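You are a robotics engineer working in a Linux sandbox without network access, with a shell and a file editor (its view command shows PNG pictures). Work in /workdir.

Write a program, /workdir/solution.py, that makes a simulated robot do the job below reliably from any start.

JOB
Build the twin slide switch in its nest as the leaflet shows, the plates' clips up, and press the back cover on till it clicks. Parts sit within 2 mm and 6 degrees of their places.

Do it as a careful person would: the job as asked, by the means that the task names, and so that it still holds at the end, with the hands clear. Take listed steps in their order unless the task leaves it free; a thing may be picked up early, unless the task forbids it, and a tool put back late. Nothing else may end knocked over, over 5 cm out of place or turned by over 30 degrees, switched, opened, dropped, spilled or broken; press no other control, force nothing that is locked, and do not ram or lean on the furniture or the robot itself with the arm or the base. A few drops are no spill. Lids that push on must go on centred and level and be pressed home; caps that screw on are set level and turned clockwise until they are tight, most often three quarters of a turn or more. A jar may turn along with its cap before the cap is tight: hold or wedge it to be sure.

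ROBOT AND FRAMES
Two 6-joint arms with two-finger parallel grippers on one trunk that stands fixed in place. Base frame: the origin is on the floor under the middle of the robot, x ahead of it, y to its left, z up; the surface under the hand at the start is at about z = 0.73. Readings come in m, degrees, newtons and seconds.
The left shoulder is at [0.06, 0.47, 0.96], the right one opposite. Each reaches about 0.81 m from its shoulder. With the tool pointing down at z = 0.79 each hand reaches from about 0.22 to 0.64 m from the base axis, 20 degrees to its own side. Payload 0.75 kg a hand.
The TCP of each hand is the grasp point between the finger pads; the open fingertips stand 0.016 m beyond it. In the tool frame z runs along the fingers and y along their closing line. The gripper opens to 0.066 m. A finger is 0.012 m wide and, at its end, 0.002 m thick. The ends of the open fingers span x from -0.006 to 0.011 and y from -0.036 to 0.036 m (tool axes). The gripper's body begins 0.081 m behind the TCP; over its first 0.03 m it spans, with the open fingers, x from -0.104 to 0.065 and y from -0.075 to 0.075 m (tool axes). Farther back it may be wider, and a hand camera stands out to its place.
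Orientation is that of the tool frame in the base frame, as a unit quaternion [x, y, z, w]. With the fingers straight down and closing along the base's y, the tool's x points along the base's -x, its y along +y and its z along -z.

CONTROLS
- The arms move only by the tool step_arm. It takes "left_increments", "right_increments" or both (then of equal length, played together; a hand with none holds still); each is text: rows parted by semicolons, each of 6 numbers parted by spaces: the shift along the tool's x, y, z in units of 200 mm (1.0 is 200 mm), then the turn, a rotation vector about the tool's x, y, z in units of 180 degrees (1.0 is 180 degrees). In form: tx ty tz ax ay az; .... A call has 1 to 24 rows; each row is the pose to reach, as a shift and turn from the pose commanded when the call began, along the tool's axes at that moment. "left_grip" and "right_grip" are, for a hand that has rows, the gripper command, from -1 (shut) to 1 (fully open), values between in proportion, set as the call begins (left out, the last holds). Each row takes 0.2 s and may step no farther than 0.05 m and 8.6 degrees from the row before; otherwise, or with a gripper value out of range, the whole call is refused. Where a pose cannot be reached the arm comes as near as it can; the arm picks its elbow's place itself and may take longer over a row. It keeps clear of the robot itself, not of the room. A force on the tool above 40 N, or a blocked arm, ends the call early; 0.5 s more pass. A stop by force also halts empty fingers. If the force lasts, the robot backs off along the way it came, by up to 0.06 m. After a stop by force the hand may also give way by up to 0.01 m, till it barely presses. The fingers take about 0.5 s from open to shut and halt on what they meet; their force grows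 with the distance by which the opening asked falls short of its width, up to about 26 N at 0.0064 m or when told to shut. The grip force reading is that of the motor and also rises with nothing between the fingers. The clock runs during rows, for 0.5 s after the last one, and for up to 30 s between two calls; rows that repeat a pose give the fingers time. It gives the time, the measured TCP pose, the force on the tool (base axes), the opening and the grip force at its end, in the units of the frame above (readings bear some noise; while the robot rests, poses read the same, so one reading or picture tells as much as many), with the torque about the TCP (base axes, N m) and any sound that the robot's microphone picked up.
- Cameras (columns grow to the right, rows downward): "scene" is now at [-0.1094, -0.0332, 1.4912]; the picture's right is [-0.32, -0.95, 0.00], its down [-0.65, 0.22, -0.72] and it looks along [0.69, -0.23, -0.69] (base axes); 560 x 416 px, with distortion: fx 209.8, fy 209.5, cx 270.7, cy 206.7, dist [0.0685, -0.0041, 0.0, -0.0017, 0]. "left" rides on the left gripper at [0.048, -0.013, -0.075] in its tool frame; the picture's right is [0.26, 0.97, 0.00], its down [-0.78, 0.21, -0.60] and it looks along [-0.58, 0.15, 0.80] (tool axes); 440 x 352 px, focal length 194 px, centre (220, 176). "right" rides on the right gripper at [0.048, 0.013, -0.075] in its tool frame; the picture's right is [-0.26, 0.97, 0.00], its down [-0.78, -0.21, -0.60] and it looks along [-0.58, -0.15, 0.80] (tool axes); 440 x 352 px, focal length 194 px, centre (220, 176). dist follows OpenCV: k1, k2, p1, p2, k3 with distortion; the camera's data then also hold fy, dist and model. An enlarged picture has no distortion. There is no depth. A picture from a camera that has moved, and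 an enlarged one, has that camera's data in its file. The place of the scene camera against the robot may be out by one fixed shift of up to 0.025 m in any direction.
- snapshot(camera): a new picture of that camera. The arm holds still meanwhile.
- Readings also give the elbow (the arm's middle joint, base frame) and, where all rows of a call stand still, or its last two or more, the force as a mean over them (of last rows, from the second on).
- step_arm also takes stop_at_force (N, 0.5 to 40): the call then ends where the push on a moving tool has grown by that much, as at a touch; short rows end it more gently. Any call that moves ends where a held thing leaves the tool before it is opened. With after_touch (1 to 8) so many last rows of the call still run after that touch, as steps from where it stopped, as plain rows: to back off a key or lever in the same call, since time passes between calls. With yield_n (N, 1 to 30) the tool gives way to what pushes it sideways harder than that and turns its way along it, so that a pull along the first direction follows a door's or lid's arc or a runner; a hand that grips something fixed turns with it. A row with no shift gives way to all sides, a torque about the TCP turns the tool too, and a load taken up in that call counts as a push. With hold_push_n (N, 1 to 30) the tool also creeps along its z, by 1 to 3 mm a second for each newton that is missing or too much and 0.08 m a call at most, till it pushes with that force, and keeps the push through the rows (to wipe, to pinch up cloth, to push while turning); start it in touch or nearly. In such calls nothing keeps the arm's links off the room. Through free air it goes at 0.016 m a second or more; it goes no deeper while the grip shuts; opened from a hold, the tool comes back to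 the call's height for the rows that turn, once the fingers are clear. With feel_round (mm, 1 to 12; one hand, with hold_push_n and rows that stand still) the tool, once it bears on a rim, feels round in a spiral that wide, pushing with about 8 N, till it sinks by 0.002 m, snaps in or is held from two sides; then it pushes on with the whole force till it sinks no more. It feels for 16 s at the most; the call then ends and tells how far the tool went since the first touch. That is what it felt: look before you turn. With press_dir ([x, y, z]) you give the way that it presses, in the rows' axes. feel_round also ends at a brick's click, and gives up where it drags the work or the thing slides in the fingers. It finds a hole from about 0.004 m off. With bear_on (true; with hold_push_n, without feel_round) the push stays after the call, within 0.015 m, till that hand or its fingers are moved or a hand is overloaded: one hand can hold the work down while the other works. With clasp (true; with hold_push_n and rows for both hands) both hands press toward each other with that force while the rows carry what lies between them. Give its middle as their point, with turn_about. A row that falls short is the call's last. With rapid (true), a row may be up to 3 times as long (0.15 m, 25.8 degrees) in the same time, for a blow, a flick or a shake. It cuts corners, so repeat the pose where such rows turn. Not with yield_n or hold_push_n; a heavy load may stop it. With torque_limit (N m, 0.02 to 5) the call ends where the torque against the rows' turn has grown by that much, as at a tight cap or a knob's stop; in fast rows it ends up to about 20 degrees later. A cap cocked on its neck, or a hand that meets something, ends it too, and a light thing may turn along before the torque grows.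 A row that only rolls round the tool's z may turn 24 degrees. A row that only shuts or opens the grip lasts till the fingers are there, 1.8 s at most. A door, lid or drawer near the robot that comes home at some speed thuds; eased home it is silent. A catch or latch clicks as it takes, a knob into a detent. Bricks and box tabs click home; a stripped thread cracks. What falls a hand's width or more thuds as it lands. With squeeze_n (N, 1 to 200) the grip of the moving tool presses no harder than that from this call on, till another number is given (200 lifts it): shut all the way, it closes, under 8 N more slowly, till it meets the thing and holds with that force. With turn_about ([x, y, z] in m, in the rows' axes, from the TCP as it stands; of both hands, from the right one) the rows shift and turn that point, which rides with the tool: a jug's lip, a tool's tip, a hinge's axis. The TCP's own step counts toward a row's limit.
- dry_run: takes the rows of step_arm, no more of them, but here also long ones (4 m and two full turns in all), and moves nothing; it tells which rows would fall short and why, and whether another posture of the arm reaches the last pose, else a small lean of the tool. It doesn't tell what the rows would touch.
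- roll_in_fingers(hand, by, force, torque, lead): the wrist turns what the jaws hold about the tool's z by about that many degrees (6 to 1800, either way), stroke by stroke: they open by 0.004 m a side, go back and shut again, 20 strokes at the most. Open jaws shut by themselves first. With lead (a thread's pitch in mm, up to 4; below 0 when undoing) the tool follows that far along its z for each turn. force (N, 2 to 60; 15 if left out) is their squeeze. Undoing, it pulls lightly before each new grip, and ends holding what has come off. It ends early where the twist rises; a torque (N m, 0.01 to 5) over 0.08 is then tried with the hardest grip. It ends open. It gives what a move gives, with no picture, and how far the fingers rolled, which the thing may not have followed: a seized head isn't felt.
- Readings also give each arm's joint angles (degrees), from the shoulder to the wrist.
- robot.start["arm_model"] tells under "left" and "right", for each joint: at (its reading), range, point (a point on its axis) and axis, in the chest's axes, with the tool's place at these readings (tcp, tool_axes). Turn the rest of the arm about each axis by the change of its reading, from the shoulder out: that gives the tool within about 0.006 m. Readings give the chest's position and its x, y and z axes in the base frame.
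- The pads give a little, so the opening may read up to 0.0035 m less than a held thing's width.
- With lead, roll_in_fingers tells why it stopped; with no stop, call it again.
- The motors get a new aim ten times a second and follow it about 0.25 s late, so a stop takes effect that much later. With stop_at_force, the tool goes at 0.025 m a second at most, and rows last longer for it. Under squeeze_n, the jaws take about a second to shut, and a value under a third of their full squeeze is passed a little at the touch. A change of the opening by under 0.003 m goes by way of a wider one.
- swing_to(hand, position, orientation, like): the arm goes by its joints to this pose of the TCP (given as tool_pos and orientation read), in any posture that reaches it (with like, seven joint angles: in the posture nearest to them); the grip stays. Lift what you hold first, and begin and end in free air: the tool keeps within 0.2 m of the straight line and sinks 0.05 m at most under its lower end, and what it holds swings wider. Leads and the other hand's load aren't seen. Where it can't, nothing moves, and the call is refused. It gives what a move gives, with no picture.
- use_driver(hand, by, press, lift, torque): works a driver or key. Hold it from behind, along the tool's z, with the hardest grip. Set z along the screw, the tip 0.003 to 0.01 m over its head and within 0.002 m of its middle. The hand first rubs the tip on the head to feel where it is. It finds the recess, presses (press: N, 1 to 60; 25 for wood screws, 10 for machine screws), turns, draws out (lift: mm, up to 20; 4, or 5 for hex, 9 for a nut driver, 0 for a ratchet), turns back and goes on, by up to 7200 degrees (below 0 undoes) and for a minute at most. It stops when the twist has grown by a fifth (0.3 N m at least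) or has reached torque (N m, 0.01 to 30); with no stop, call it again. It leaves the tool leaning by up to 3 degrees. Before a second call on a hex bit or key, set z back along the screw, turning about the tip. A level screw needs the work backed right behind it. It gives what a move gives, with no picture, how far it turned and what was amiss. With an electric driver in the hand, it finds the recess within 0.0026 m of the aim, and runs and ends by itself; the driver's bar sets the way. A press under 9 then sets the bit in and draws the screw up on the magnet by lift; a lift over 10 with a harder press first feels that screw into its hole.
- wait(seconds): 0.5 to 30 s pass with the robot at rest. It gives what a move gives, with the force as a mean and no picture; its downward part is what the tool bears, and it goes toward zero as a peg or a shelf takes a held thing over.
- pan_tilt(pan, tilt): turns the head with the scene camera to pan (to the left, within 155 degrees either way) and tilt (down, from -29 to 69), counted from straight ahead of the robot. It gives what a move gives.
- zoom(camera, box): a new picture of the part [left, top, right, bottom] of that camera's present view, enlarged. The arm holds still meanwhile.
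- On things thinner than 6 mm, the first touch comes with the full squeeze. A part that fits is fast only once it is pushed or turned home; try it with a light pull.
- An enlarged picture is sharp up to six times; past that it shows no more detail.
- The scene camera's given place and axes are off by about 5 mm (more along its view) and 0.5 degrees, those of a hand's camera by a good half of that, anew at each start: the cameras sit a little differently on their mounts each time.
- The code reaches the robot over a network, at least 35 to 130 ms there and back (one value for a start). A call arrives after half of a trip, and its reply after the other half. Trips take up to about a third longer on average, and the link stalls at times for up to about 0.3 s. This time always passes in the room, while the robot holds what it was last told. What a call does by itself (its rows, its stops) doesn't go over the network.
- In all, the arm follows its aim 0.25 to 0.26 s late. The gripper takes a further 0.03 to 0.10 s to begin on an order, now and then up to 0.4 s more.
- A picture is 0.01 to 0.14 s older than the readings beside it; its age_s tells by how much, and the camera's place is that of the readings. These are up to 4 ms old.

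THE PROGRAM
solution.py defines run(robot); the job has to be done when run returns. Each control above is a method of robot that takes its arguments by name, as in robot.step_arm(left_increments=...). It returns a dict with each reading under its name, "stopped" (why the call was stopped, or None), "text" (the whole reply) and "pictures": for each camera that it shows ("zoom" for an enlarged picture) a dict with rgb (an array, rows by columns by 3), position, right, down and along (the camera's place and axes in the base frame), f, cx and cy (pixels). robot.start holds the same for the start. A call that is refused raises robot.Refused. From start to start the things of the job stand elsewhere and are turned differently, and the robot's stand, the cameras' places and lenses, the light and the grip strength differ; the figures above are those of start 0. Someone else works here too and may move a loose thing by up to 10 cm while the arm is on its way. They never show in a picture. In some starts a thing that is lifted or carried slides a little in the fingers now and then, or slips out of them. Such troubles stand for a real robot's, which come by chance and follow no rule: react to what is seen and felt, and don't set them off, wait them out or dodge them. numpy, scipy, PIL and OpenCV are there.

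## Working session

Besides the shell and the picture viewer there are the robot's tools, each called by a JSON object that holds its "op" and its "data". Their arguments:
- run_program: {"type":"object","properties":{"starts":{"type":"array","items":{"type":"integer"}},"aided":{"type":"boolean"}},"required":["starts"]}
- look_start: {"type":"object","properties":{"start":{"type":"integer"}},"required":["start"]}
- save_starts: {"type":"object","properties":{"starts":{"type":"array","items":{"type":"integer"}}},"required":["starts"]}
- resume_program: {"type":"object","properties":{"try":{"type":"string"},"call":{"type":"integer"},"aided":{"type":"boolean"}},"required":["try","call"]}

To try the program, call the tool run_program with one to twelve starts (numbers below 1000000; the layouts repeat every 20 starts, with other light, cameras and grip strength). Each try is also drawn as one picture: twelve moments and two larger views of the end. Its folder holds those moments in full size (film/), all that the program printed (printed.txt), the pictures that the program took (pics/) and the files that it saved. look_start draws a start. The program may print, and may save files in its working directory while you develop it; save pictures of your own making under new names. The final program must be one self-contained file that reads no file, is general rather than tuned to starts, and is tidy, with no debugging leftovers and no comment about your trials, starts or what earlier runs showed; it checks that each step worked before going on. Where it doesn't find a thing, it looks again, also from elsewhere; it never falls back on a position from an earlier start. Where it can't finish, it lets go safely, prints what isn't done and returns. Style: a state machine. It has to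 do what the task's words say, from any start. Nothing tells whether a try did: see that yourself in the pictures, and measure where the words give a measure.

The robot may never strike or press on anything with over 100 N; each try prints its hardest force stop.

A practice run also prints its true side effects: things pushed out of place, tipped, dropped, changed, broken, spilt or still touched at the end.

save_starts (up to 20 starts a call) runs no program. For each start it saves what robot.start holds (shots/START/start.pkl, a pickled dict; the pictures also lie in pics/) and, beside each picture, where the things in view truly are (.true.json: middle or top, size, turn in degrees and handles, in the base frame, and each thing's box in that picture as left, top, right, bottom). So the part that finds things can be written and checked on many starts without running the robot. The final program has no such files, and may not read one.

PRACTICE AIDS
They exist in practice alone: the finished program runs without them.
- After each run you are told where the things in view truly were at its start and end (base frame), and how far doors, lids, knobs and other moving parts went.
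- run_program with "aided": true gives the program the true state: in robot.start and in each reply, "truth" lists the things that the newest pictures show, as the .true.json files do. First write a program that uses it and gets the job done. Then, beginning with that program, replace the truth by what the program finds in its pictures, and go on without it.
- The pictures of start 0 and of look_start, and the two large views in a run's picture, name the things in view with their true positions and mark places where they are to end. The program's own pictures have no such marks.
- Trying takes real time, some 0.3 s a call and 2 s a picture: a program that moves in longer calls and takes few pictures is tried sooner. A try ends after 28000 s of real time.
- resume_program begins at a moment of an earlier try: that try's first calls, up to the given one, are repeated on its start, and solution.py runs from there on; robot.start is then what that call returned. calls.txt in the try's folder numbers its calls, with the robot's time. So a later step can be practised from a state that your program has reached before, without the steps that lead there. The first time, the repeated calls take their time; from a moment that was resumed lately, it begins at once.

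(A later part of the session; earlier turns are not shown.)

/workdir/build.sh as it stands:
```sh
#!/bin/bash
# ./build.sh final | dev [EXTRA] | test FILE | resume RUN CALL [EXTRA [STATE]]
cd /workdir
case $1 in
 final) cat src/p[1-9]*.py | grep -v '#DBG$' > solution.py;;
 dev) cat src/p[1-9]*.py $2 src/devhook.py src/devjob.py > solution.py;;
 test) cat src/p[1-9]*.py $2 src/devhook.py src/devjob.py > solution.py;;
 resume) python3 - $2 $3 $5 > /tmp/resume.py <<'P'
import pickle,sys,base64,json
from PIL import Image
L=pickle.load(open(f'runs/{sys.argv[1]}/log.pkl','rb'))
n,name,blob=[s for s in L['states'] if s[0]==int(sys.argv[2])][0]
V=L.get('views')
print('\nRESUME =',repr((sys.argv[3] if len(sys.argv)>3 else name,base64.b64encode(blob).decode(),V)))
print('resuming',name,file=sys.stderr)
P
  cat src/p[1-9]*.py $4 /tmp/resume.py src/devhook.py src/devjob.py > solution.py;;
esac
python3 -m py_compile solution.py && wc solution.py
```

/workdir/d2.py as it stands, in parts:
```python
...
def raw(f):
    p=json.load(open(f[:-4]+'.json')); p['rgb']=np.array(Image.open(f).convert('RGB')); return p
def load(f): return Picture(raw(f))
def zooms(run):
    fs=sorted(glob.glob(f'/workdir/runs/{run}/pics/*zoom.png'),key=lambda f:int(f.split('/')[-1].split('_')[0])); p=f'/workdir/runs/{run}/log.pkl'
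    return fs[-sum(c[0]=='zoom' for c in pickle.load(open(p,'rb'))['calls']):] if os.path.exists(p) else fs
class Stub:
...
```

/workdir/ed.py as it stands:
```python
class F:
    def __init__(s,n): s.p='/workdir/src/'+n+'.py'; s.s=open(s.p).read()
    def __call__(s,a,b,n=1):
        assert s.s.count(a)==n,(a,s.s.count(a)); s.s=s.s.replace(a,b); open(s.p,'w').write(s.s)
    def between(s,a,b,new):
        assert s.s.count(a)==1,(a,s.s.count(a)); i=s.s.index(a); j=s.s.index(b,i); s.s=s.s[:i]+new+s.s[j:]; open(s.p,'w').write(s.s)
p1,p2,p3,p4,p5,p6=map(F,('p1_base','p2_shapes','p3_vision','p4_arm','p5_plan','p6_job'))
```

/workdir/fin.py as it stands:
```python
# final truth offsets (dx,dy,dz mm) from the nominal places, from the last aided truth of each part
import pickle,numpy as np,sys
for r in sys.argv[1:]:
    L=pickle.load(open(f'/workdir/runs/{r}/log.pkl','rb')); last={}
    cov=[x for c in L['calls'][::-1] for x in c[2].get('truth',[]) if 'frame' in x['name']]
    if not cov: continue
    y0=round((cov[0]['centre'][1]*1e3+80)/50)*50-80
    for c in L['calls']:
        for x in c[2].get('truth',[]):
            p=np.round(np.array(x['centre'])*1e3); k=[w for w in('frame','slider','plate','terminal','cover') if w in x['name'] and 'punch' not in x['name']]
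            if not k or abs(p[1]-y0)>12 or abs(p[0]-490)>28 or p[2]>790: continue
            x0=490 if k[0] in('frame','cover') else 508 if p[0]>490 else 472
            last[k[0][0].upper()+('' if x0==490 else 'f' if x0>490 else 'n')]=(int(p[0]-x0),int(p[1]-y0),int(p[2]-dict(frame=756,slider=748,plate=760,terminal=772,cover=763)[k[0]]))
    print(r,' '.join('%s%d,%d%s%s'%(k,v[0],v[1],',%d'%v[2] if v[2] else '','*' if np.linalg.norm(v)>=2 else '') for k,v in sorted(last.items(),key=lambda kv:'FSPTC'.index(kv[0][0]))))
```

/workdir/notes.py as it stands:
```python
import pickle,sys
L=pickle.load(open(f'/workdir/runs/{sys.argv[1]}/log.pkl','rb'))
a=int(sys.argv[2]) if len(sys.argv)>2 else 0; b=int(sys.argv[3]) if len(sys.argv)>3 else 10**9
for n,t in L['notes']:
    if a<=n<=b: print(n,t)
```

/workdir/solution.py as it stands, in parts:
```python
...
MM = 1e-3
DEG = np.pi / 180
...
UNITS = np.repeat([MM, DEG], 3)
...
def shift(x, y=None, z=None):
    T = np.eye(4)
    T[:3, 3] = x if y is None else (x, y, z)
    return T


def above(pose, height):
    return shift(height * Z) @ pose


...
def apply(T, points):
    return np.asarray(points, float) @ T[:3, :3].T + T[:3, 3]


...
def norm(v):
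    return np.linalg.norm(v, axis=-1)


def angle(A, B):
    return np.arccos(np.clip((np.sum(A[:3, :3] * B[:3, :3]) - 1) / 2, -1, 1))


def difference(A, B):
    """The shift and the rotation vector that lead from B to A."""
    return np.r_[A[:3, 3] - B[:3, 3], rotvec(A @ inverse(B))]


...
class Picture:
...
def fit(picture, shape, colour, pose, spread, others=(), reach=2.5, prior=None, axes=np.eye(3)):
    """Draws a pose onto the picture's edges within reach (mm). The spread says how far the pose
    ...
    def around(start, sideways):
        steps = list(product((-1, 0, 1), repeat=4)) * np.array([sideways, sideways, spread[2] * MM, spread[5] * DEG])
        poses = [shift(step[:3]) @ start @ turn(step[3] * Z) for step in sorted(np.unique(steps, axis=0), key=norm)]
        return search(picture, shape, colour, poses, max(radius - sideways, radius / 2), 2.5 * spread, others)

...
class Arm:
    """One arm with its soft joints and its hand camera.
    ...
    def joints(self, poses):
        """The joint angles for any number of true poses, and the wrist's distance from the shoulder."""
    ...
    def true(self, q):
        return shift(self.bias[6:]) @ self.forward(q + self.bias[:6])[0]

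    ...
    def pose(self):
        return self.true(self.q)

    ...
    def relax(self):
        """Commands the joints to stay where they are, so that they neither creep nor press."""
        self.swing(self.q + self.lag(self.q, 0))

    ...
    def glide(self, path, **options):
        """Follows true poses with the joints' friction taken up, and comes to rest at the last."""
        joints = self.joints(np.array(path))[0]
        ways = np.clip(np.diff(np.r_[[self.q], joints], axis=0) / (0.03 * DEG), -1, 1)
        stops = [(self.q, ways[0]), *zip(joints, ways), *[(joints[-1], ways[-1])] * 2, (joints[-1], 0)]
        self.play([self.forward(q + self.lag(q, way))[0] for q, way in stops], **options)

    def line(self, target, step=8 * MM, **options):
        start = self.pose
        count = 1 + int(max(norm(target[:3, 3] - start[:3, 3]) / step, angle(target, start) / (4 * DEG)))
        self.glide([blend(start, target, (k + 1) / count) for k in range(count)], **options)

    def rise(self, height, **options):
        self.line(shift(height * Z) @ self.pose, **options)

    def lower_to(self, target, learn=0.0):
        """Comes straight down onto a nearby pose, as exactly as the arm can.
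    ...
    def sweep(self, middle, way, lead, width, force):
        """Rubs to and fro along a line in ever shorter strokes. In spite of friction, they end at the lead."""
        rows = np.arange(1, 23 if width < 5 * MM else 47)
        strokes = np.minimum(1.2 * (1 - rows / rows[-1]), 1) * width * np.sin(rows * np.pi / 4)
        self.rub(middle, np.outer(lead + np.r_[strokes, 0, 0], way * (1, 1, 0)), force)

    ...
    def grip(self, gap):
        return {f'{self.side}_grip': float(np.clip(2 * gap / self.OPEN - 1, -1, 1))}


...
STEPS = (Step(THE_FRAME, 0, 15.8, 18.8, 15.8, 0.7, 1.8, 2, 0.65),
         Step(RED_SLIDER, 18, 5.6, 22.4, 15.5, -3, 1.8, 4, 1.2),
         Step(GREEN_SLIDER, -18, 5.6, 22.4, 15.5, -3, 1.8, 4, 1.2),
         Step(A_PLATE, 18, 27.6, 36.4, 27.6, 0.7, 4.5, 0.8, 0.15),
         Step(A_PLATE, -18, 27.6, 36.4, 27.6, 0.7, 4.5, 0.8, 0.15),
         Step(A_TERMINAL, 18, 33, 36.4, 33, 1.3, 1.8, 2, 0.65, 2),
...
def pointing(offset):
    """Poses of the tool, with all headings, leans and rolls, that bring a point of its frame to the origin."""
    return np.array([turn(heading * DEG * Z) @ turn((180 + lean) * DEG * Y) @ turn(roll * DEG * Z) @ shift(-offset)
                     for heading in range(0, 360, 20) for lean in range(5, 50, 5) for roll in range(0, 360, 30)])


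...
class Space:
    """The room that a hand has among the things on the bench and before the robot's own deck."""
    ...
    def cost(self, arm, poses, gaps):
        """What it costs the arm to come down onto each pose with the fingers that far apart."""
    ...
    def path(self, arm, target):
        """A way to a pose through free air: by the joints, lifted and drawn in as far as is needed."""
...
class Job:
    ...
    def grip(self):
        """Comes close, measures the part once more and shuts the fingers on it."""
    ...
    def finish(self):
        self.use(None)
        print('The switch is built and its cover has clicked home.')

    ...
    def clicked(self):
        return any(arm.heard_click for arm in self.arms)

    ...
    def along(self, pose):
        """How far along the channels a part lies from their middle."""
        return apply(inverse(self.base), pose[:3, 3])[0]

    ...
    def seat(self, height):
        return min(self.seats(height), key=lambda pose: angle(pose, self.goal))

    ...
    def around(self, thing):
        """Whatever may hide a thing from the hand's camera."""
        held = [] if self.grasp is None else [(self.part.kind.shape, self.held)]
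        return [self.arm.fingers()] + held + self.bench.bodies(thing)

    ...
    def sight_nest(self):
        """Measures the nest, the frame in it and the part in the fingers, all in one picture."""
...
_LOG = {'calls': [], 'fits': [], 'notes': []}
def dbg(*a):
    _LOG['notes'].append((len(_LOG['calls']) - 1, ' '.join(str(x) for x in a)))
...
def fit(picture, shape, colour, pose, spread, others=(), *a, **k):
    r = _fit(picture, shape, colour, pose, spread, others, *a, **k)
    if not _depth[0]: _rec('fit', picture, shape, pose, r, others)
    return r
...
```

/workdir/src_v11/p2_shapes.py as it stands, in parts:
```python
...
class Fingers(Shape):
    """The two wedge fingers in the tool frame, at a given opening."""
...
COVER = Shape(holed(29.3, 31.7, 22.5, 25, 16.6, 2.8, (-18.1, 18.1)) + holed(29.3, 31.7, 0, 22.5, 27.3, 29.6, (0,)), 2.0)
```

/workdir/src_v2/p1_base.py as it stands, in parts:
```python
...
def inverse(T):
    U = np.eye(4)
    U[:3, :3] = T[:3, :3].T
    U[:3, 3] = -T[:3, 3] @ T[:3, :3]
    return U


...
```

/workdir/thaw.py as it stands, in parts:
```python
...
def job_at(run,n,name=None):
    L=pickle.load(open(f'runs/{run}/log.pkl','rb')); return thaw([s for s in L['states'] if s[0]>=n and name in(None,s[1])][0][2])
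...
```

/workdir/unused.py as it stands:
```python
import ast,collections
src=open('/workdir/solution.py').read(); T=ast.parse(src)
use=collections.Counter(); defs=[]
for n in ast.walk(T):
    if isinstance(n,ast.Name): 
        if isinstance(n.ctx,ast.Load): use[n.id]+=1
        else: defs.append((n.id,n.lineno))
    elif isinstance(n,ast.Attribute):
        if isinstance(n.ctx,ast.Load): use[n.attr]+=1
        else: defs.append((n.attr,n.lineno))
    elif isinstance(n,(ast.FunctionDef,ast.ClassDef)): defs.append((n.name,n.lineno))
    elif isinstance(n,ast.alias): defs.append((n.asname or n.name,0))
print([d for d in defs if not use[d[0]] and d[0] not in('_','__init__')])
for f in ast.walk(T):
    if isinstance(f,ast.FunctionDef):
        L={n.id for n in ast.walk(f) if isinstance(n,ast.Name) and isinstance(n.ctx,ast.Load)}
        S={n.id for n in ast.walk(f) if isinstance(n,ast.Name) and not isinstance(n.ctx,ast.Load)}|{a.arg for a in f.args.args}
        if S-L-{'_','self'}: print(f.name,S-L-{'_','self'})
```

View /tmp/m.png

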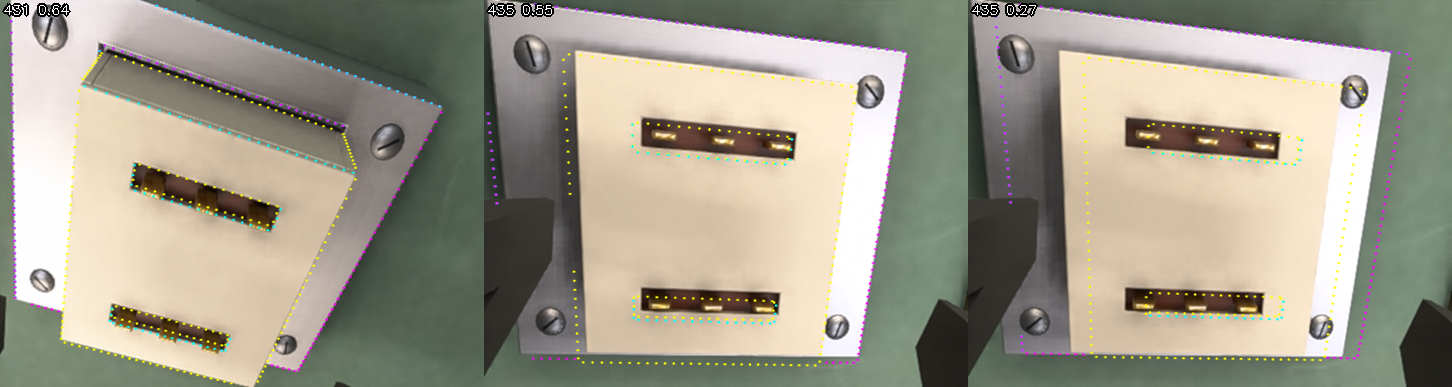

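```bash
cd /workdir && python3 - <<'E'
from ed import *
p4('''    def jaws(self, gap):''','''    def nudge(self, middle, way, miss, width, force):
        """Works the tool along a line by short sweeps, till the miss (a function) is made up."""
        lead = 0.0
        for attempt in range(8):
            dbg('  CENTRE off %.1f' % (miss() / MM))  #DBG
            if abs(miss()) < (0.3 + 0.04 * attempt) * MM:
                break
            lead -= 0.5 * np.clip(miss(), -1.5 * MM, 1.5 * MM)
            self.sweep(middle, way, lead, width, force)

    def jaws(self, gap):''')
p6.between('''        seat, lead = self.seat(self.steps[0].release + self.standing), 0.0''','''        return self.release

    def release''','''        seat = self.seat(self.steps[0].release + self.standing)
        self.arm.nudge(seat @ self.grasp, seat[:3, 0], lambda: self.along(self.held) - self.slider_offset, 3.2 * MM, 0.6)
''')
p6("return self.choose if self.steps else self.press","return self.choose if self.steps else self.reach")
p6.between('''    def press(self):''','''    def finish(self):''','''    # states: closing the switch

    def reach(self):
        """Takes the better placed hand over the middle of the cover."""
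        space, cover = Space(self.bench), self.bench.seated[-1]
        poses = shift(apply(cover.pose, 24 * MM * Z)) @ pointing(Fingers.TIP)
        costs = np.array([space.cost(arm, above(poses, 10 * MM), 0) + 3 * (1 + poses[:, 2, 2])
                          + np.maximum(arm.joints(poses)[0][:, 1] / DEG - 56, 0)
                          + ([angle(pose, arm.pose) for pose in poses] if arm is self.arm else 3) for arm in self.arms])
        side, k = np.unravel_index(costs.argmin(), costs.shape)
        self.touch = inverse(cover.pose) @ poses[k]
        self.use(self.arms[side]).glide(space.path(self.arm, above(poses[k], 40 * MM)))
        return self.check_cover

    def check_cover(self):
        """Measures how far the switch lies from the middle of its pocket. It is done once it is there and has clicked."""
        picture, cover, nest = self.sight_nest(), self.bench.seated[-1], self.bench.nest
        middle = above(nest.pose, (STEPS[-1].height - 0.5) * MM)
        found = fit(picture, COVER, 'pale', middle, (1, 1, 1, 0.05, 0.05, 0.8), self.around(cover), 1.5)
        aside = np.clip(apply(inverse(nest.pose), found.pose[:3, 3]), -POCKET_PLAY, POCKET_PLAY) * (found.quality > 0.4)
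        dbg('  COVER q %.2f' % found.quality, (found.pose - middle)[:3, 3] / MM)  #DBG
        self.aside = nest.pose[:3, :3] @ aside
        if self.clicked and self.tries > (0 if norm(self.aside) < 0.6 * MM else 2):
            return self.finish
        return self.press if self.tries < 4 else self.give_up

    def press(self):
        """Sets the shut fingers on the cover, slides the switch to the middle of its pocket,
        and pushes ever harder till the cover has clicked."""
        arm, touch = self.arm, self.bench.seated[-1].pose @ self.touch
        self.tries += 1
        arm.line(above(touch, 25 * MM), **arm.grip(0))
        arm.lower_to(above(touch, 2.5 * MM))
        arm.press(arm.joints(touch)[0], 3)
        dbg('  PRESS landed', difference(arm.pose, touch) / UNITS)  #DBG
        if norm(self.aside) > 0.3 * MM:
            goal, way = apply(arm.pose, Fingers.TIP) - self.aside, self.aside / norm(self.aside)
            arm.nudge(arm.pose, way, lambda: (apply(arm.pose, Fingers.TIP) - goal) @ way, 4 * MM, 2.5)
        q = arm.q
        for force in range(4, 25, 4):
            was_home = self.clicked
            arm.press(q, force)
            dbg('  PRESS', force, difference(arm.pose, arm.true(q)) / UNITS, _LOG['calls'][-1][2][arm.side + '_mean force'])  #DBG
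            if was_home and force > 8:
                break
        arm.relax()
        arm.rise(8 * MM)
        arm.rise(32 * MM, **arm.grip(Arm.OPEN))
        return self.check_cover

''')
p6("        return self.survey if self.steps else self.check_click\n","""        if self.steps:
            return self.survey
        return self.finish if self.clicked and self.tries else self.reach
""")
p6("""        self.oriented, self.on_lip, self.slider_offset = False, False, 0.0
""","""        self.oriented, self.on_lip, self.slider_offset = False, False, 0.0
        self.touch = self.aside = None
""")
p5("""TRAVEL = 3.1 * MM  # of a slider, to either side
""","""TRAVEL = 3.1 * MM  # of a slider, to either side
POCKET_PLAY = np.array([1, 0.75, 0]) * MM  # of the frame in the nest, to either side
""")
E
grep -n "NEST = \|def frame_boxes" -A1 src/p2_shapes.py | head; ./build.sh final;  awk 'length>120{print FNR": "$0}' solution.py; python3 unused.py; python3 notes.py 038_start92801 | grep -E "PRESS t|INSPECT" | tail -2
```

```text
124:def frame_boxes():
125-    boxes = holed(29.3, 31.7, 0, 3.65, 9, 5.35, (-18.05, 18.05))
--
134:NEST = Shape(slab(50.05, 42.2, 0, 3.3) + holed(50.05, 42.2, 3.3, 15.8, 15.3, 26.15, (0,))
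135-             + holed(50.05, 42.2, 15.8, 18.8, 30.3, 32.45, (0,)), 2.0, NEST_TOP)
 1789 11960 94827 solution.py
1474:         self.arm.nudge(seat @ self.grasp, seat[:3, 0], lambda: self.along(self.held) - self.slider_offset, 3.2 * MM, 0.6)
1523:         """Measures how far the switch lies from the middle of its pocket. It is done once it is there and has clicked."""
[]
425 INSPECT t=753
427 PRESS t=754
```

```bash
cd /workdir && python3 - <<'E'
from ed import *
p6("apply(cover.pose, 24 * MM * Z)","apply(cover.pose, 25.5 * MM * Z)")
p6("""        arm.rise(8 * MM)
        arm.rise(32 * MM,""","""        arm.rise(15 * MM)
        arm.rise(25 * MM,""")
p6('''"""Measures how far the switch lies from the middle of its pocket. It is done once it is there and has clicked."""''',
'''"""Measures how far the switch lies from the middle of its pocket. It must be there and have clicked."""''')
p6("""        seat = self.seat(self.steps[0].release + self.standing)
        self.arm.nudge(seat @ self.grasp, seat[:3, 0], lambda: self.along(self.held) - self.slider_offset, 3.2 * MM, 0.6)
""","""        arm, seat = self.arm, self.seat(self.steps[0].release + self.standing)
        arm.nudge(seat @ self.grasp, seat[:3, 0], lambda: self.along(self.held) - self.slider_offset, 3.2 * MM, 0.6)
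""")
E
./build.sh final;  awk 'length>120{print FNR": "$0}' solution.py; cat thaw.py | head -20
```

```text
 1789 11959 94830 solution.py
from d2 import *
import d2,io,zlib
Pick.__new__.__defaults__=(0,)
def thaw(blob):
    class U(pickle.Unpickler):
        def persistent_load(s,k): return eval(k,vars(d2),{'robot':None})
    return U(io.BytesIO(zlib.decompress(blob))).load()
def job_at(run,n,name=None):
    L=pickle.load(open(f'runs/{run}/log.pkl','rb')); return thaw([s for s in L['states'] if s[0]>=n and name in(None,s[1])][0][2])
exec(open('src/devjob.py').read().split('def show_pose')[1].join(['def show_pose','']).split("if globals().get('RESUME')")[0])
```

```bash
cd /workdir && cat > a_.py <<'E'
from thaw import *
import d2
run='038_start92801'; L=pickle.load(open(f'runs/{run}/log.pkl','rb'))
job=job_at(run,427,'press'); tag=max(n for n,c in enumerate(L['calls']) if c[0]=='zoom')
class M:
    class Refused(Exception): pass
    start=Stub(run).start
    def __getattr__(s,name):
        return lambda **k: dict(L['calls'][tag-1][2],pictures={'zoom':raw(zooms(run)[-1])},**{'left_mean force':0})
job.robot=job.bench.robot=M()
for a in job.arms: a.robot=job.robot
d2.dbg=print; d2._LOG={'calls':[(0,0,{'left_mean force':0})]}; d2.enter=lambda j,s:print(s.__name__)
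job.arms[0].heard_click=True
s=job.reach()
print(s.__name__); s=s(); print(s.__name__,job.aside/MM); s=s(); print(s.__name__); print(s().__name__)
E
python3 a_.py 2>&1 | cut -c1-150 | tail -32; ./build.sh dev
```

```text
check_cover
  fixture nest q 0.94 seen 0.68 far 0.95 [ 0.01 -0.01 -0.01] spread [1.02 1.03 0.98 0.34 0.36 0.44]
  learn left [ 0.55 -0.61  0.31  0.09  0.03  0.05] chi 1 sd [0.71 0.71 0.7  0.6  1.29 0.43]
    bias [-0.37  0.57 -1.09  1.63 -0.03  1.56] [3.29 3.09 0.55]
  COVER q 0.87 [-0.49  0.65  0.66]
press [-0.49  0.63 -0.  ]
  lower_to miss [ 0.79  2.25 34.97  0.23  9.1  59.71] q [-36.  49.  57.  -7.  74. -97.] travel [ 0.25  3.32 -2.2  -0.76  0.81  0.6 ]
  PRESS landed [ 0.79  2.25 37.47  0.23  9.1  59.71]
  CENTRE off 0.8
  CENTRE off 0.8
  CENTRE off 0.8
  CENTRE off 0.8
  CENTRE off 0.8
  CENTRE off 0.8
  CENTRE off 0.8
  CENTRE off 0.8
  PRESS 4 [ 0.  0.  0.  0. -0. -0.] 0
  PRESS 8 [ 0.  0.  0.  0. -0. -0.] 0
  PRESS 12 [ 0.  0.  0.  0. -0. -0.] 0
check_cover
  fixture nest q 0.95 seen 0.69 far 0.95 [ 0.01 -0.02 -0.01] spread [1.01 1.02 0.98 0.34 0.36 0.44]
  learn left [0.01 0.   0.07 0.1  0.04 0.01] chi 0 sd [0.71 0.71 0.7  0.6  1.28 0.43]
    bias [-0.37  0.56 -1.09  1.63 -0.03  1.56] [3.3  3.07 0.57]
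  COVER q 0.87 [-0.48  0.64  0.67]
press
  1918  12948 103384 solution.py
```

{"op": "run_program", "data": {"starts": [96000,97101,98204,99306,100407,101509,102612,103713,104815,105916,106018,107108], "aided": true}}

```text
start 96000: the program ran to its end; ended at 871 s after 460 calls; force stops 0; side effects: none; picture: runs/039_start96000/film.png
truly, at the start (base frame, m): slide switch frame middle [0.368, 0.173, 0.74], turned 2.0 degrees; green slider middle [0.574, 0.241, 0.738], turned -120.0 degrees; red slider middle [0.54, 0.102, 0.742], turned 35.0 degrees; staked switch plate middle [0.484, -0.096, 0.742], turned -77.0 degrees; terminal block middle [0.473, 0.142, 0.739], turned -177.0 degrees; staked switch plate middle [0.519, -0.105, 0.746], turned -90.0 degrees; terminal block middle [0.592, -0.293, 0.739], turned 67.0 degrees; back cover middle [0.3, -0.075, 0.742], turned -18.0 degrees; nest insert middle [0.465, -0.395, 0.737], turned -94.0 degrees; leaflet middle [0.73, -0.033, 0.863], turned -95.0 degrees
truly, at the end (base frame, m): slide switch frame middle [0.49, 0.02, 0.756], turned 90.0 degrees; green slider middle [0.472, 0.02, 0.748], turned -90.0 degrees; red slider middle [0.508, 0.02, 0.748], turned -90.0 degrees; staked switch plate middle [0.472, 0.02, 0.76], turned -90.0 degrees; terminal block middle [0.508, 0.02, 0.772], turned 90.0 degrees; staked switch plate middle [0.508, 0.02, 0.76], turned -90.0 degrees; terminal block middle [0.473, 0.02, 0.772], turned 90.0 degrees; back cover middle [0.49, 0.02, 0.763], turned 90.0 degrees; die spring middle [0.46, -0.695, 0.752], turned -90.0 degrees; nest insert middle [0.465, -0.395, 0.737], turned -94.0 degrees; die spring middle [0.46, -0.76, 0.752], turned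 -90.0 degrees
the switch plate does not sit right yet
The switch is built and its cover has clicked home.

start 97101: the program ran to its end; ended at 843 s after 439 calls; force stops 0; side effects: none; picture: runs/039_start97101/film.png
truly, at the start (base frame, m): slide switch frame middle [0.346, 0.13, 0.74], turned 150.0 degrees; green slider middle [0.552, 0.124, 0.742], turned 116.0 degrees; red slider middle [0.563, 0.062, 0.742], turned 144.0 degrees; staked switch plate middle [0.471, -0.005, 0.746], turned -90.0 degrees; terminal block middle [0.407, -0.139, 0.739], turned 132.0 degrees; staked switch plate middle [0.509, -0.01, 0.743], turned -91.0 degrees; terminal block middle [0.401, 0.051, 0.739], turned -10.0 degrees; back cover middle [0.527, -0.147, 0.742], turned -122.0 degrees; nest insert middle [0.465, -0.295, 0.737], turned -94.0 degrees; leaflet middle [0.711, 0.147, 0.863], turned -96.0 degrees; guide pillar middle [0.65, -0.24, 0.78], turned -90.0 degrees; guide pillar middle [0.65, -0.28, 0.78], turned -90.0 degrees; staking punch middle [0.65, -0.32, 0.758], turned -90.0 degrees
truly, at the end (base frame, m): slide switch frame middle [0.489, 0.12, 0.756], turned 90.0 degrees; green slider middle [0.471, 0.12, 0.748], turned 90.0 degrees; staked switch plate middle [0.507, 0.12, 0.76], turned -90.0 degrees; terminal block middle [0.472, 0.12, 0.772], turned 90.0 degrees; staked switch plate middle [0.472, 0.12, 0.76], turned -90.0 degrees; terminal block middle [0.507, 0.12, 0.772], turned -90.0 degrees; back cover middle [0.489, 0.12, 0.763], turned -90.0 degrees; die spring middle [0.46, -0.595, 0.752], turned -90.0 degrees; die spring middle [0.46, -0.66, 0.752], turned -90.0 degrees
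the switch plate does not sit right yet
The switch is built and its cover has clicked home.

start 98204: the program ran to its end; ended at 690 s after 373 calls; force stops 0; side effects: none; picture: runs/039_start98204/film.png
truly, at the start (base frame, m): slide switch frame middle [0.384, -0.095, 0.74], turned 30.0 degrees; green slider middle [0.415, 0.011, 0.742], turned -104.0 degrees; red slider middle [0.554, -0.111, 0.742], turned 22.0 degrees; staked switch plate middle [0.471, -0.205, 0.746], turned -90.0 degrees; terminal block middle [0.618, -0.194, 0.739], turned -88.0 degrees; staked switch plate middle [0.519, -0.205, 0.746], turned -90.0 degrees; terminal block middle [0.379, -0.21, 0.739], turned -109.0 degrees; back cover middle [0.484, -0.356, 0.742], turned -154.0 degrees; nest insert middle [0.465, -0.495, 0.737], turned -94.0 degrees; guide pillar middle [0.65, -0.44, 0.78], turned -90.0 degrees; guide pillar middle [0.65, -0.48, 0.78], turned -90.0 degrees; staking punch middle [0.65, -0.52, 0.758], turned -90.0 degrees; staking punch middle [0.65, -0.56, 0.758], turned -90.0 degrees
truly, at the end (base frame, m): slide switch frame middle [0.49, -0.08, 0.756], turned 90.0 degrees; green slider middle [0.472, -0.08, 0.748], turned -90.0 degrees; red slider middle [0.509, -0.08, 0.748], turned 90.0 degrees; staked switch plate middle [0.473, -0.08, 0.76], turned -90.0 degrees; terminal block middle [0.473, -0.08, 0.772], turned -90.0 degrees; terminal block middle [0.508, -0.079, 0.772], turned 90.0 degrees; back cover middle [0.49, -0.08, 0.763], turned 90.0 degrees; nest insert middle [0.465, -0.495, 0.737], turned -94.0 degrees; die spring middle [0.46, -0.795, 0.752], turned -90.0 degrees
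The switch is built and its cover has clicked home.

start 99306: the program ran to its end; ended at 995 s after 531 calls; force stops 0; side effects: none; picture: runs/039_start99306/film.png
truly, at the start (base frame, m): slide switch frame middle [0.379, -0.151, 0.74], turned 7.0 degrees; green slider middle [0.486, 0.077, 0.745], turned -30.0 degrees; red slider middle [0.554, 0.188, 0.742], turned 102.0 degrees; staked switch plate middle [0.481, -0.049, 0.743], turned -83.0 degrees; terminal block middle [0.365, -0.244, 0.739], turned -30.0 degrees; staked switch plate middle [0.518, -0.046, 0.746], turned -92.0 degrees; terminal block middle [0.363, 0.069, 0.739], turned 139.0 degrees; back cover middle [0.502, -0.206, 0.742], turned -103.0 degrees; nest insert middle [0.465, -0.345, 0.737], turned -94.0 degrees; guide pillar middle [0.65, -0.29, 0.78], turned -90.0 degrees; guide pillar middle [0.65, -0.33, 0.78], turned -90.0 degrees; staking punch middle [0.65, -0.37, 0.758], turned -90.0 degrees; staking punch middle [0.65, -0.41, 0.758], turned -90.0 degrees
truly, at the end (base frame, m): slide switch frame middle [0.49, 0.07, 0.756], turned 90.0 degrees; green slider middle [0.472, 0.07, 0.748], turned -90.0 degrees; red slider middle [0.507, 0.07, 0.748], turned 90.0 degrees; terminal block middle [0.472, 0.07, 0.772], turned -90.0 degrees; terminal block middle [0.507, 0.07, 0.772], turned -90.0 degrees; back cover middle [0.49, 0.07, 0.763], turned -90.0 degrees; die spring middle [0.46, -0.645, 0.752], turned -90.0 degrees; die spring middle [0.46, -0.71, 0.752], turned -90.0 degrees; nest insert middle [0.465, -0.345, 0.737], turned -94.0 degrees
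the switch plate does not sit right yet
The switch is built and its cover has clicked home.

start 100407: the program ran to its end; ended at 956 s after 494 calls; force stops 0; side effects: none; picture: runs/039_start100407/film.png
truly, at the start (base frame, m): slide switch frame middle [0.484, 0.238, 0.74], turned -74.0 degrees; green slider middle [0.55, 0.421, 0.742], turned -25.0 degrees; red slider middle [0.395, 0.088, 0.742], turned 46.0 degrees; staked switch plate middle [0.481, 0.002, 0.743], turned -88.0 degrees; terminal block middle [0.584, -0.123, 0.739], turned 17.0 degrees; staked switch plate middle [0.519, -0.005, 0.746], turned -90.0 degrees; terminal block middle [0.481, -0.233, 0.739], turned 180.0 degrees; back cover middle [0.294, 0.056, 0.742], turned -139.0 degrees; nest insert middle [0.465, -0.295, 0.737], turned -94.0 degrees; guide pillar middle [0.65, -0.24, 0.78], turned -90.0 degrees; guide pillar middle [0.65, -0.28, 0.78], turned -90.0 degrees
truly, at the end (base frame, m): slide switch frame middle [0.49, 0.12, 0.756], turned 90.0 degrees; red slider middle [0.508, 0.121, 0.748], turned -90.0 degrees; terminal block middle [0.472, 0.121, 0.772], turned 90.0 degrees; terminal block middle [0.508, 0.12, 0.772], turned -90.0 degrees; back cover middle [0.49, 0.12, 0.763], turned -90.0 degrees; die spring middle [0.46, -0.595, 0.752], turned -90.0 degrees; die spring middle [0.46, -0.66, 0.752], turned -90.0 degrees; nest insert middle [0.465, -0.295, 0.737], turned -94.0 degrees; punch plate middle [0.56, -0.635, 0.743], turned -87.0 degrees
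the left arm was held up
The switch is built and its cover has clicked home.

start 101509: the program ran to its end; ended at 817 s after 425 calls; force stops 0; side effects: none; picture: runs/039_start101509/film.png
truly, at the start (base frame, m): slide switch frame middle [0.376, 0.111, 0.74], turned -35.0 degrees; green slider middle [0.605, 0.135, 0.742], turned 59.0 degrees; red slider middle [0.417, 0.286, 0.742], turned 38.0 degrees; staked switch plate middle [0.487, -0.057, 0.738], turned -87.0 degrees; terminal block middle [0.582, -0.1, 0.739], turned 24.0 degrees; staked switch plate middle [0.519, -0.055, 0.746], turned -90.0 degrees; terminal block middle [0.355, -0.005, 0.739], turned 138.0 degrees; back cover middle [0.379, -0.096, 0.742], turned -151.0 degrees; nest insert middle [0.465, -0.345, 0.737], turned -94.0 degrees; guide pillar middle [0.65, -0.29, 0.78], turned -90.0 degrees; guide pillar middle [0.65, -0.33, 0.78], turned -90.0 degrees
truly, at the end (base frame, m): slide switch frame middle [0.49, 0.07, 0.756], turned 90.0 degrees; green slider middle [0.472, 0.07, 0.748], turned -90.0 degrees; red slider middle [0.509, 0.071, 0.748], turned 90.0 degrees; terminal block middle [0.473, 0.07, 0.772], turned 90.0 degrees; terminal block middle [0.508, 0.069, 0.772], turned 90.0 degrees; back cover middle [0.49, 0.07, 0.763], turned -90.0 degrees; die spring middle [0.46, -0.645, 0.752], turned -90.0 degrees; die spring middle [0.46, -0.71, 0.752], turned -90.0 degrees; nest insert middle [0.465, -0.345, 0.737], turned -94.0 degrees
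The switch is built and its cover has clicked home.

start 102612: the program ran to its end; ended at 879 s after 464 calls; force stops 0; side effects: none; picture: runs/039_start102612/film.png
truly, at the start (base frame, m): slide switch frame middle [0.378, 0.023, 0.74], turned 101.0 degrees; green slider middle [0.477, 0.228, 0.742], turned -149.0 degrees; red slider middle [0.464, -0.145, 0.742], turned 58.0 degrees; staked switch plate middle [0.471, -0.205, 0.746], turned -90.0 degrees; terminal block middle [0.474, -0.349, 0.739], turned 18.0 degrees; staked switch plate middle [0.503, -0.201, 0.738], turned -89.0 degrees; terminal block middle [0.405, -0.293, 0.739], turned 35.0 degrees; back cover middle [0.294, -0.349, 0.742], turned -66.0 degrees; nest insert middle [0.465, -0.495, 0.737], turned -94.0 degrees; guide pillar middle [0.65, -0.44, 0.78], turned -90.0 degrees; guide pillar middle [0.65, -0.48, 0.78], turned -90.0 degrees; staking punch middle [0.65, -0.52, 0.758], turned -90.0 degrees; staking punch middle [0.65, -0.56, 0.758], turned -90.0 degrees; leaflet middle [0.761, -0.177, 0.863], turned -104.0 degrees
truly, at the end (base frame, m): slide switch frame middle [0.491, -0.08, 0.756], turned 90.0 degrees; green slider middle [0.472, -0.08, 0.748], turned 90.0 degrees; red slider middle [0.509, -0.08, 0.748], turned -90.0 degrees; staked switch plate middle [0.509, -0.079, 0.76], turned -90.0 degrees; terminal block middle [0.509, -0.079, 0.772], turned -90.0 degrees; staked switch plate middle [0.472, -0.08, 0.76], turned -90.0 degrees; terminal block middle [0.473, -0.079, 0.772], turned -90.0 degrees; back cover middle [0.491, -0.08, 0.763], turned -90.0 degrees; nest insert middle [0.465, -0.495, 0.737], turned -94.0 degrees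; die spring middle [0.46, -0.795, 0.752], turned -90.0 degrees
the switch plate does not sit right yet
The switch is built and its cover has clicked home.

start 103713: the program ran to its end; ended at 923 s after 503 calls; force stops 0; side effects: none; picture: runs/039_start103713/film.png
truly, at the start (base frame, m): slide switch frame middle [0.505, 0.199, 0.74], turned 163.0 degrees; green slider middle [0.522, 0.133, 0.737], turned 176.0 degrees; red slider middle [0.621, 0.142, 0.742], turned 97.0 degrees; staked switch plate middle [0.485, -0.059, 0.738], turned -92.0 degrees; terminal block middle [0.304, 0.043, 0.739], turned -94.0 degrees; staked switch plate middle [0.519, -0.055, 0.746], turned -90.0 degrees; terminal block middle [0.385, 0.086, 0.739], turned 41.0 degrees; back cover middle [0.589, -0.169, 0.742], turned -39.0 degrees; nest insert middle [0.465, -0.345, 0.737], turned -94.0 degrees; guide pillar middle [0.65, -0.29, 0.78], turned -90.0 degrees; guide pillar middle [0.65, -0.33, 0.78], turned -90.0 degrees
truly, at the end (base frame, m): slide switch frame middle [0.489, 0.07, 0.756], turned -90.0 degrees; green slider middle [0.471, 0.07, 0.748], turned -90.0 degrees; red slider middle [0.507, 0.07, 0.748], turned -90.0 degrees; staked switch plate middle [0.471, 0.07, 0.76], turned -90.0 degrees; terminal block middle [0.472, 0.07, 0.772], turned 90.0 degrees; staked switch plate middle [0.507, 0.07, 0.76], turned -90.0 degrees; terminal block middle [0.507, 0.07, 0.772], turned 90.0 degrees; back cover middle [0.489, 0.07, 0.763], turned -90.0 degrees; die spring middle [0.46, -0.645, 0.752], turned -90.0 degrees; die spring middle [0.46, -0.71, 0.752], turned -90.0 degrees; nest insert middle [0.465, -0.345, 0.737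], turned -94.0 degrees
The switch is built and its cover has clicked home.

start 104815: the program ran to its end; ended at 780 s after 425 calls; force stops 0; side effects: none; picture: runs/039_start104815/film.png
truly, at the start (base frame, m): slide switch frame middle [0.283, 0.128, 0.74], turned 15.0 degrees; green slider middle [0.554, 0.331, 0.742], turned 149.0 degrees; red slider middle [0.545, 0.15, 0.742], turned -141.0 degrees; staked switch plate middle [0.484, -0.117, 0.738], turned -94.0 degrees; terminal block middle [0.326, -0.151, 0.739], turned -123.0 degrees; staked switch plate middle [0.519, -0.105, 0.746], turned -90.0 degrees; terminal block middle [0.509, -0.219, 0.739], turned 167.0 degrees; back cover middle [0.317, -0.033, 0.742], turned 109.0 degrees; nest insert middle [0.465, -0.395, 0.737], turned -94.0 degrees
truly, at the end (base frame, m): slide switch frame middle [0.49, 0.02, 0.756], turned 90.0 degrees; green slider middle [0.471, 0.02, 0.748], turned 90.0 degrees; red slider middle [0.508, 0.02, 0.748], turned 90.0 degrees; staked switch plate middle [0.472, 0.019, 0.76], turned -90.0 degrees; terminal block middle [0.507, 0.02, 0.772], turned -90.0 degrees; terminal block middle [0.472, 0.021, 0.772], turned -90.0 degrees; back cover middle [0.49, 0.02, 0.763], turned 90.0 degrees; die spring middle [0.46, -0.695, 0.752], turned -90.0 degrees; nest insert middle [0.465, -0.395, 0.737], turned -94.0 degrees; die spring middle [0.46, -0.76, 0.752], turned -90.0 degrees
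The switch is built and its cover has clicked home.

start 105916: the program ran to its end; ended at 758 s after 417 calls; force stops 0; side effects: none; picture: runs/039_start105916/film.png
truly, at the start (base frame, m): slide switch frame middle [0.448, 0.277, 0.74], turned 127.0 degrees; green slider middle [0.567, -0.134, 0.742], turned -137.0 degrees; red slider middle [0.361, -0.155, 0.742], turned 5.0 degrees; staked switch plate middle [0.471, -0.205, 0.746], turned -90.0 degrees; terminal block middle [0.574, 0.026, 0.739], turned 110.0 degrees; staked switch plate middle [0.506, -0.195, 0.738], turned -93.0 degrees; terminal block middle [0.573, -0.319, 0.739], turned 86.0 degrees; back cover middle [0.302, -0.41, 0.742], turned -122.0 degrees; leaflet middle [0.732, -0.139, 0.863], turned -95.0 degrees; nest insert middle [0.465, -0.495, 0.737], turned -94.0 degrees; guide pillar middle [0.65, -0.44, 0.78], turned -90.0 degrees
truly, at the end (base frame, m): slide switch frame middle [0.49, -0.08, 0.756], turned -90.0 degrees; red slider middle [0.507, -0.08, 0.748], turned -90.0 degrees; terminal block middle [0.472, -0.08, 0.772], turned 90.0 degrees; terminal block middle [0.507, -0.081, 0.772], turned 90.0 degrees; back cover middle [0.49, -0.08, 0.763], turned 90.0 degrees; nest insert middle [0.465, -0.495, 0.737], turned -94.0 degrees; die spring middle [0.46, -0.795, 0.752], turned -90.0 degrees
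The switch is built and its cover has clicked home.

start 106018: the program ran to its end; ended at 769 s after 420 calls; force stops 0; side effects: none; picture: runs/039_start106018/film.png
truly, at the start (base frame, m): slide switch frame middle [0.333, 0.112, 0.74], turned -149.0 degrees; green slider middle [0.511, 0.151, 0.738], turned -176.0 degrees; red slider middle [0.417, 0.084, 0.742], turned -136.0 degrees; staked switch plate middle [0.472, -0.055, 0.746], turned -85.0 degrees; terminal block middle [0.411, -0.001, 0.739], turned -121.0 degrees; staked switch plate middle [0.519, -0.055, 0.746], turned -90.0 degrees; terminal block middle [0.416, -0.131, 0.739], turned -93.0 degrees; back cover middle [0.562, -0.219, 0.742], turned -170.0 degrees; leaflet middle [0.693, 0.18, 0.863], turned -93.0 degrees; nest insert middle [0.465, -0.345, 0.737], turned -94.0 degrees
truly, at the end (base frame, m): slide switch frame middle [0.49, 0.07, 0.756], turned 90.0 degrees; green slider middle [0.472, 0.071, 0.748], turned -90.0 degrees; red slider middle [0.507, 0.07, 0.748], turned -90.0 degrees; terminal block middle [0.507, 0.07, 0.772], turned -90.0 degrees; terminal block middle [0.472, 0.071, 0.772], turned -90.0 degrees; back cover middle [0.49, 0.07, 0.763], turned -90.0 degrees; die spring middle [0.46, -0.645, 0.752], turned -90.0 degrees; die spring middle [0.46, -0.71, 0.752], turned -90.0 degrees; nest insert middle [0.465, -0.345, 0.737], turned -94.0 degrees; punch plate middle [0.56, -0.685, 0.743], turned -87.0 degrees
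The switch is built and its cover has clicked home.

start 107108: the program ran to its end; ended at 649 s after 358 calls; force stops 0; side effects: none; picture: runs/039_start107108/film.png
truly, at the start (base frame, m): slide switch frame middle [0.323, -0.017, 0.74], turned 106.0 degrees; green slider middle [0.611, 0.421, 0.742], turned 148.0 degrees; red slider middle [0.476, 0.267, 0.742], turned -11.0 degrees; staked switch plate middle [0.471, -0.005, 0.746], turned -90.0 degrees; terminal block middle [0.395, 0.11, 0.739], turned -141.0 degrees; staked switch plate middle [0.515, -0.004, 0.746], turned -79.0 degrees; terminal block middle [0.57, 0.165, 0.739], turned 132.0 degrees; back cover middle [0.502, -0.136, 0.742], turned 128.0 degrees; nest insert middle [0.465, -0.295, 0.737], turned -94.0 degrees; leaflet middle [0.755, 0.146, 0.863], turned -78.0 degrees; guide pillar middle [0.65, -0.24, 0.78], turned -90.0 degrees
truly, at the end (base frame, m): slide switch frame middle [0.49, 0.12, 0.756], turned -90.0 degrees; green slider middle [0.472, 0.121, 0.748], turned 90.0 degrees; red slider middle [0.509, 0.119, 0.748], turned 90.0 degrees; staked switch plate middle [0.509, 0.12, 0.76], turned -90.0 degrees; terminal block middle [0.508, 0.119, 0.772], turned -90.0 degrees; staked switch plate middle [0.472, 0.121, 0.76], turned -90.0 degrees; terminal block middle [0.473, 0.119, 0.772], turned 90.0 degrees; back cover middle [0.49, 0.12, 0.763], turned -90.0 degrees; die spring middle [0.46, -0.595, 0.752], turned -90.0 degrees; die spring middle [0.46, -0.66, 0.752], turned -90.0 degrees; nest insert middle [0.465, -0.295, 0.737], turned -94.0 degrees; punch plate middle [0.56, -0.635, 0.743], turned -87.0 degrees
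The switch is built and its cover has clicked home.
```

```bash
cd /workdir && cp -r src src_v12; R=$(ls runs | grep ^039) && python3 fin.py $R; for r in $R; do python3 notes.py $r | grep -E "TROUBLE|HEARD|HIGH|STOPPED|REFUSED" | grep -v snap | sed "s/^/$r /" | cut -c1-150; done; for r in $R; do echo -n "${r:9} "; python3 notes.py $r | sed -n '/REACH t/,$p' | grep -E "COVER q|CENTRE|HEARD|landed" | sed -E 's/^[0-9]+ +//; s/COVER q [0-9.]+//; s/CENTRE off /c/; s/PRESS landed \[ *[^ ]+ +[^ ]+ +([^ ]+).*/L\1/; s/ +/ /g' | tr '\n' ' '; echo; done
```

```text
039_start100407 F0,0 Sf0,1 Sn0,1 Pf0,1 Pn0,1 Tf0,0 Tn0,1 C0,0
039_start101509 F0,0 Sf1,1 Sn0,0 Pf0,0 Pn0,0 Tf0,-1 Tn1,0 C0,0
039_start102612 F1,0 Sf1,0 Sn0,0 Pf1,1 Pn0,0 Tf1,1 Tn1,1 C1,0
039_start103713 F-1,0 Sf-1,0 Sn-1,0 Pf-1,0 Pn-1,0 Tf-1,0 Tn0,0 C-1,0
039_start104815 F0,0 Sf0,0 Sn-1,0 Pf0,0 Pn0,-1 Tf-1,0 Tn0,1 C0,0
039_start105916 F0,0 Sf-1,0 Sn-1,0 Pf-1,1 Pn0,0 Tf-1,-1 Tn0,0 C0,0
039_start106018 F0,0 Sf-1,0 Sn0,1 Pf-1,0 Pn0,1 Tf-1,0 Tn0,1 C0,0
039_start107108 F0,0 Sf1,-1 Sn0,1 Pf1,0 Pn0,1 Tf0,-1 Tn1,-1 C0,0
039_start96000 F0,0 Sf0,0 Sn0,0 Pf0,0 Pn0,0 Tf0,0 Tn1,0 C0,0
039_start97101 F-1,0 Sf0,0 Sn-1,0 Pf-1,0 Pn0,0 Tf-1,0 Tn0,0 C-1,0
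039_start98204 F0,0 Sf1,0 Sn0,0 Pf0,0 Pn1,0 Tf0,1 Tn1,0 C0,0
039_start99306 F0,0 Sn0,0 Sf-1,0 Pf0,0 Pn0,0 Tf-1,0 Tn0,0 C0,0
039_start100407 181   HEARD thud
039_start100407 181   STOPPED stopped in row 8 (left hand): the held thing left the tool; the commanded pose is now the measured one
039_start100407 181 TROUBLE the left arm was held up
039_start103713 230   HIGH [-0.13 -1.94  2.82 -0.52  0.22  0.14]
039_start103713 284   HIGH [ 0.79  1.69  3.21  0.31 -0.37  0.17]
039_start103713 294   HIGH [ 1.    1.83  3.85  0.37 -0.28 -0.1 ]
039_start97101 205   HIGH [ 0.83 -0.6   3.11 -0.17 -0.35 -0.03]
100407  [-0.44 0.52 0.52] HEARD snap L-1.01 c0.7 c0.8 c0.4 c0.3  [ 0.41 -0.7 -0.62] L-1.37 c0.8 c-0.2  [-0.15 -0. -0.64] 
101509  [ 0.26 -0.26 0.58] HEARD snap L-0.63 c0.4 c-0.6 c-0.3  [ 0.02 -0.18 -0.45] 
102612  [-0.48 -0.25 -0.47] L0.06 c0.5 c0.8 c0.7 c0.7 c0.4  [ 0.53 0.59 -0.47] L-0.23 c0.8 c-1.0 c-0.8 c-0.6 c0.3  [-0.56 -0.3 -0.51] L0.01 c0.6 c1.3 c0.7 c0.3  [ 0.46 0.59 -0.46] 
103713  [0.05 0.03 0.27] HEARD snap L-0.67  [-0.48 0.34 -0.78] 
104815  [-0. -0.67 -0.57] L0.2 c0.7 c0.5 c-0.4  [-0.56 0.25 -0.63] L-0.07 c0.6 c1.1 c0.3  [-0.56 0.24 -0.67] L0.27 c0.6 c1.2 c0.9 c-0.1  [-0.08 0.01 -0.64] 
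105916  [-0.06 -0.61 0.33] HEARD snap L-0.95 c0.6 c-0.0  [-0.27 0.1 -0.58] 
106018  [0.25 0.13 0.32] HEARD snap L-0.41  [-0.18 0.37 -0.68] 
107108  [-0.53 -0.07 -0.08] HEARD snap L-0.55 c0.5 c0.5 c-0.2  [ 0.2 -0.11 -0.73] 
96000  [-0.32 0.42 0.42] HEARD snap L0.42 c0.5 c0.2  [-0.62 0.12 -0.55] L0.22 c0.6 c0.3  [ 0.01 -0.38 -0.41] 
97101  [ 0.36 -0.01 0.46] HEARD snap L-0.87 c0.4 c-0.1  [-0.59 0.09 -0.52] 
98204  [-0.01 0.11 0.4 ] HEARD snap L-0.78  [-0.57 -0.38 -0.62] L-0.46 c0.7 c1.9 c1.8 c1.5 c1.4 c0.1  [ 0.43 0.38 -0.54] 
99306  [-0.18 0.11 0.39] HEARD snap L0.1  [-0.46 0.31 -0.67] 
```

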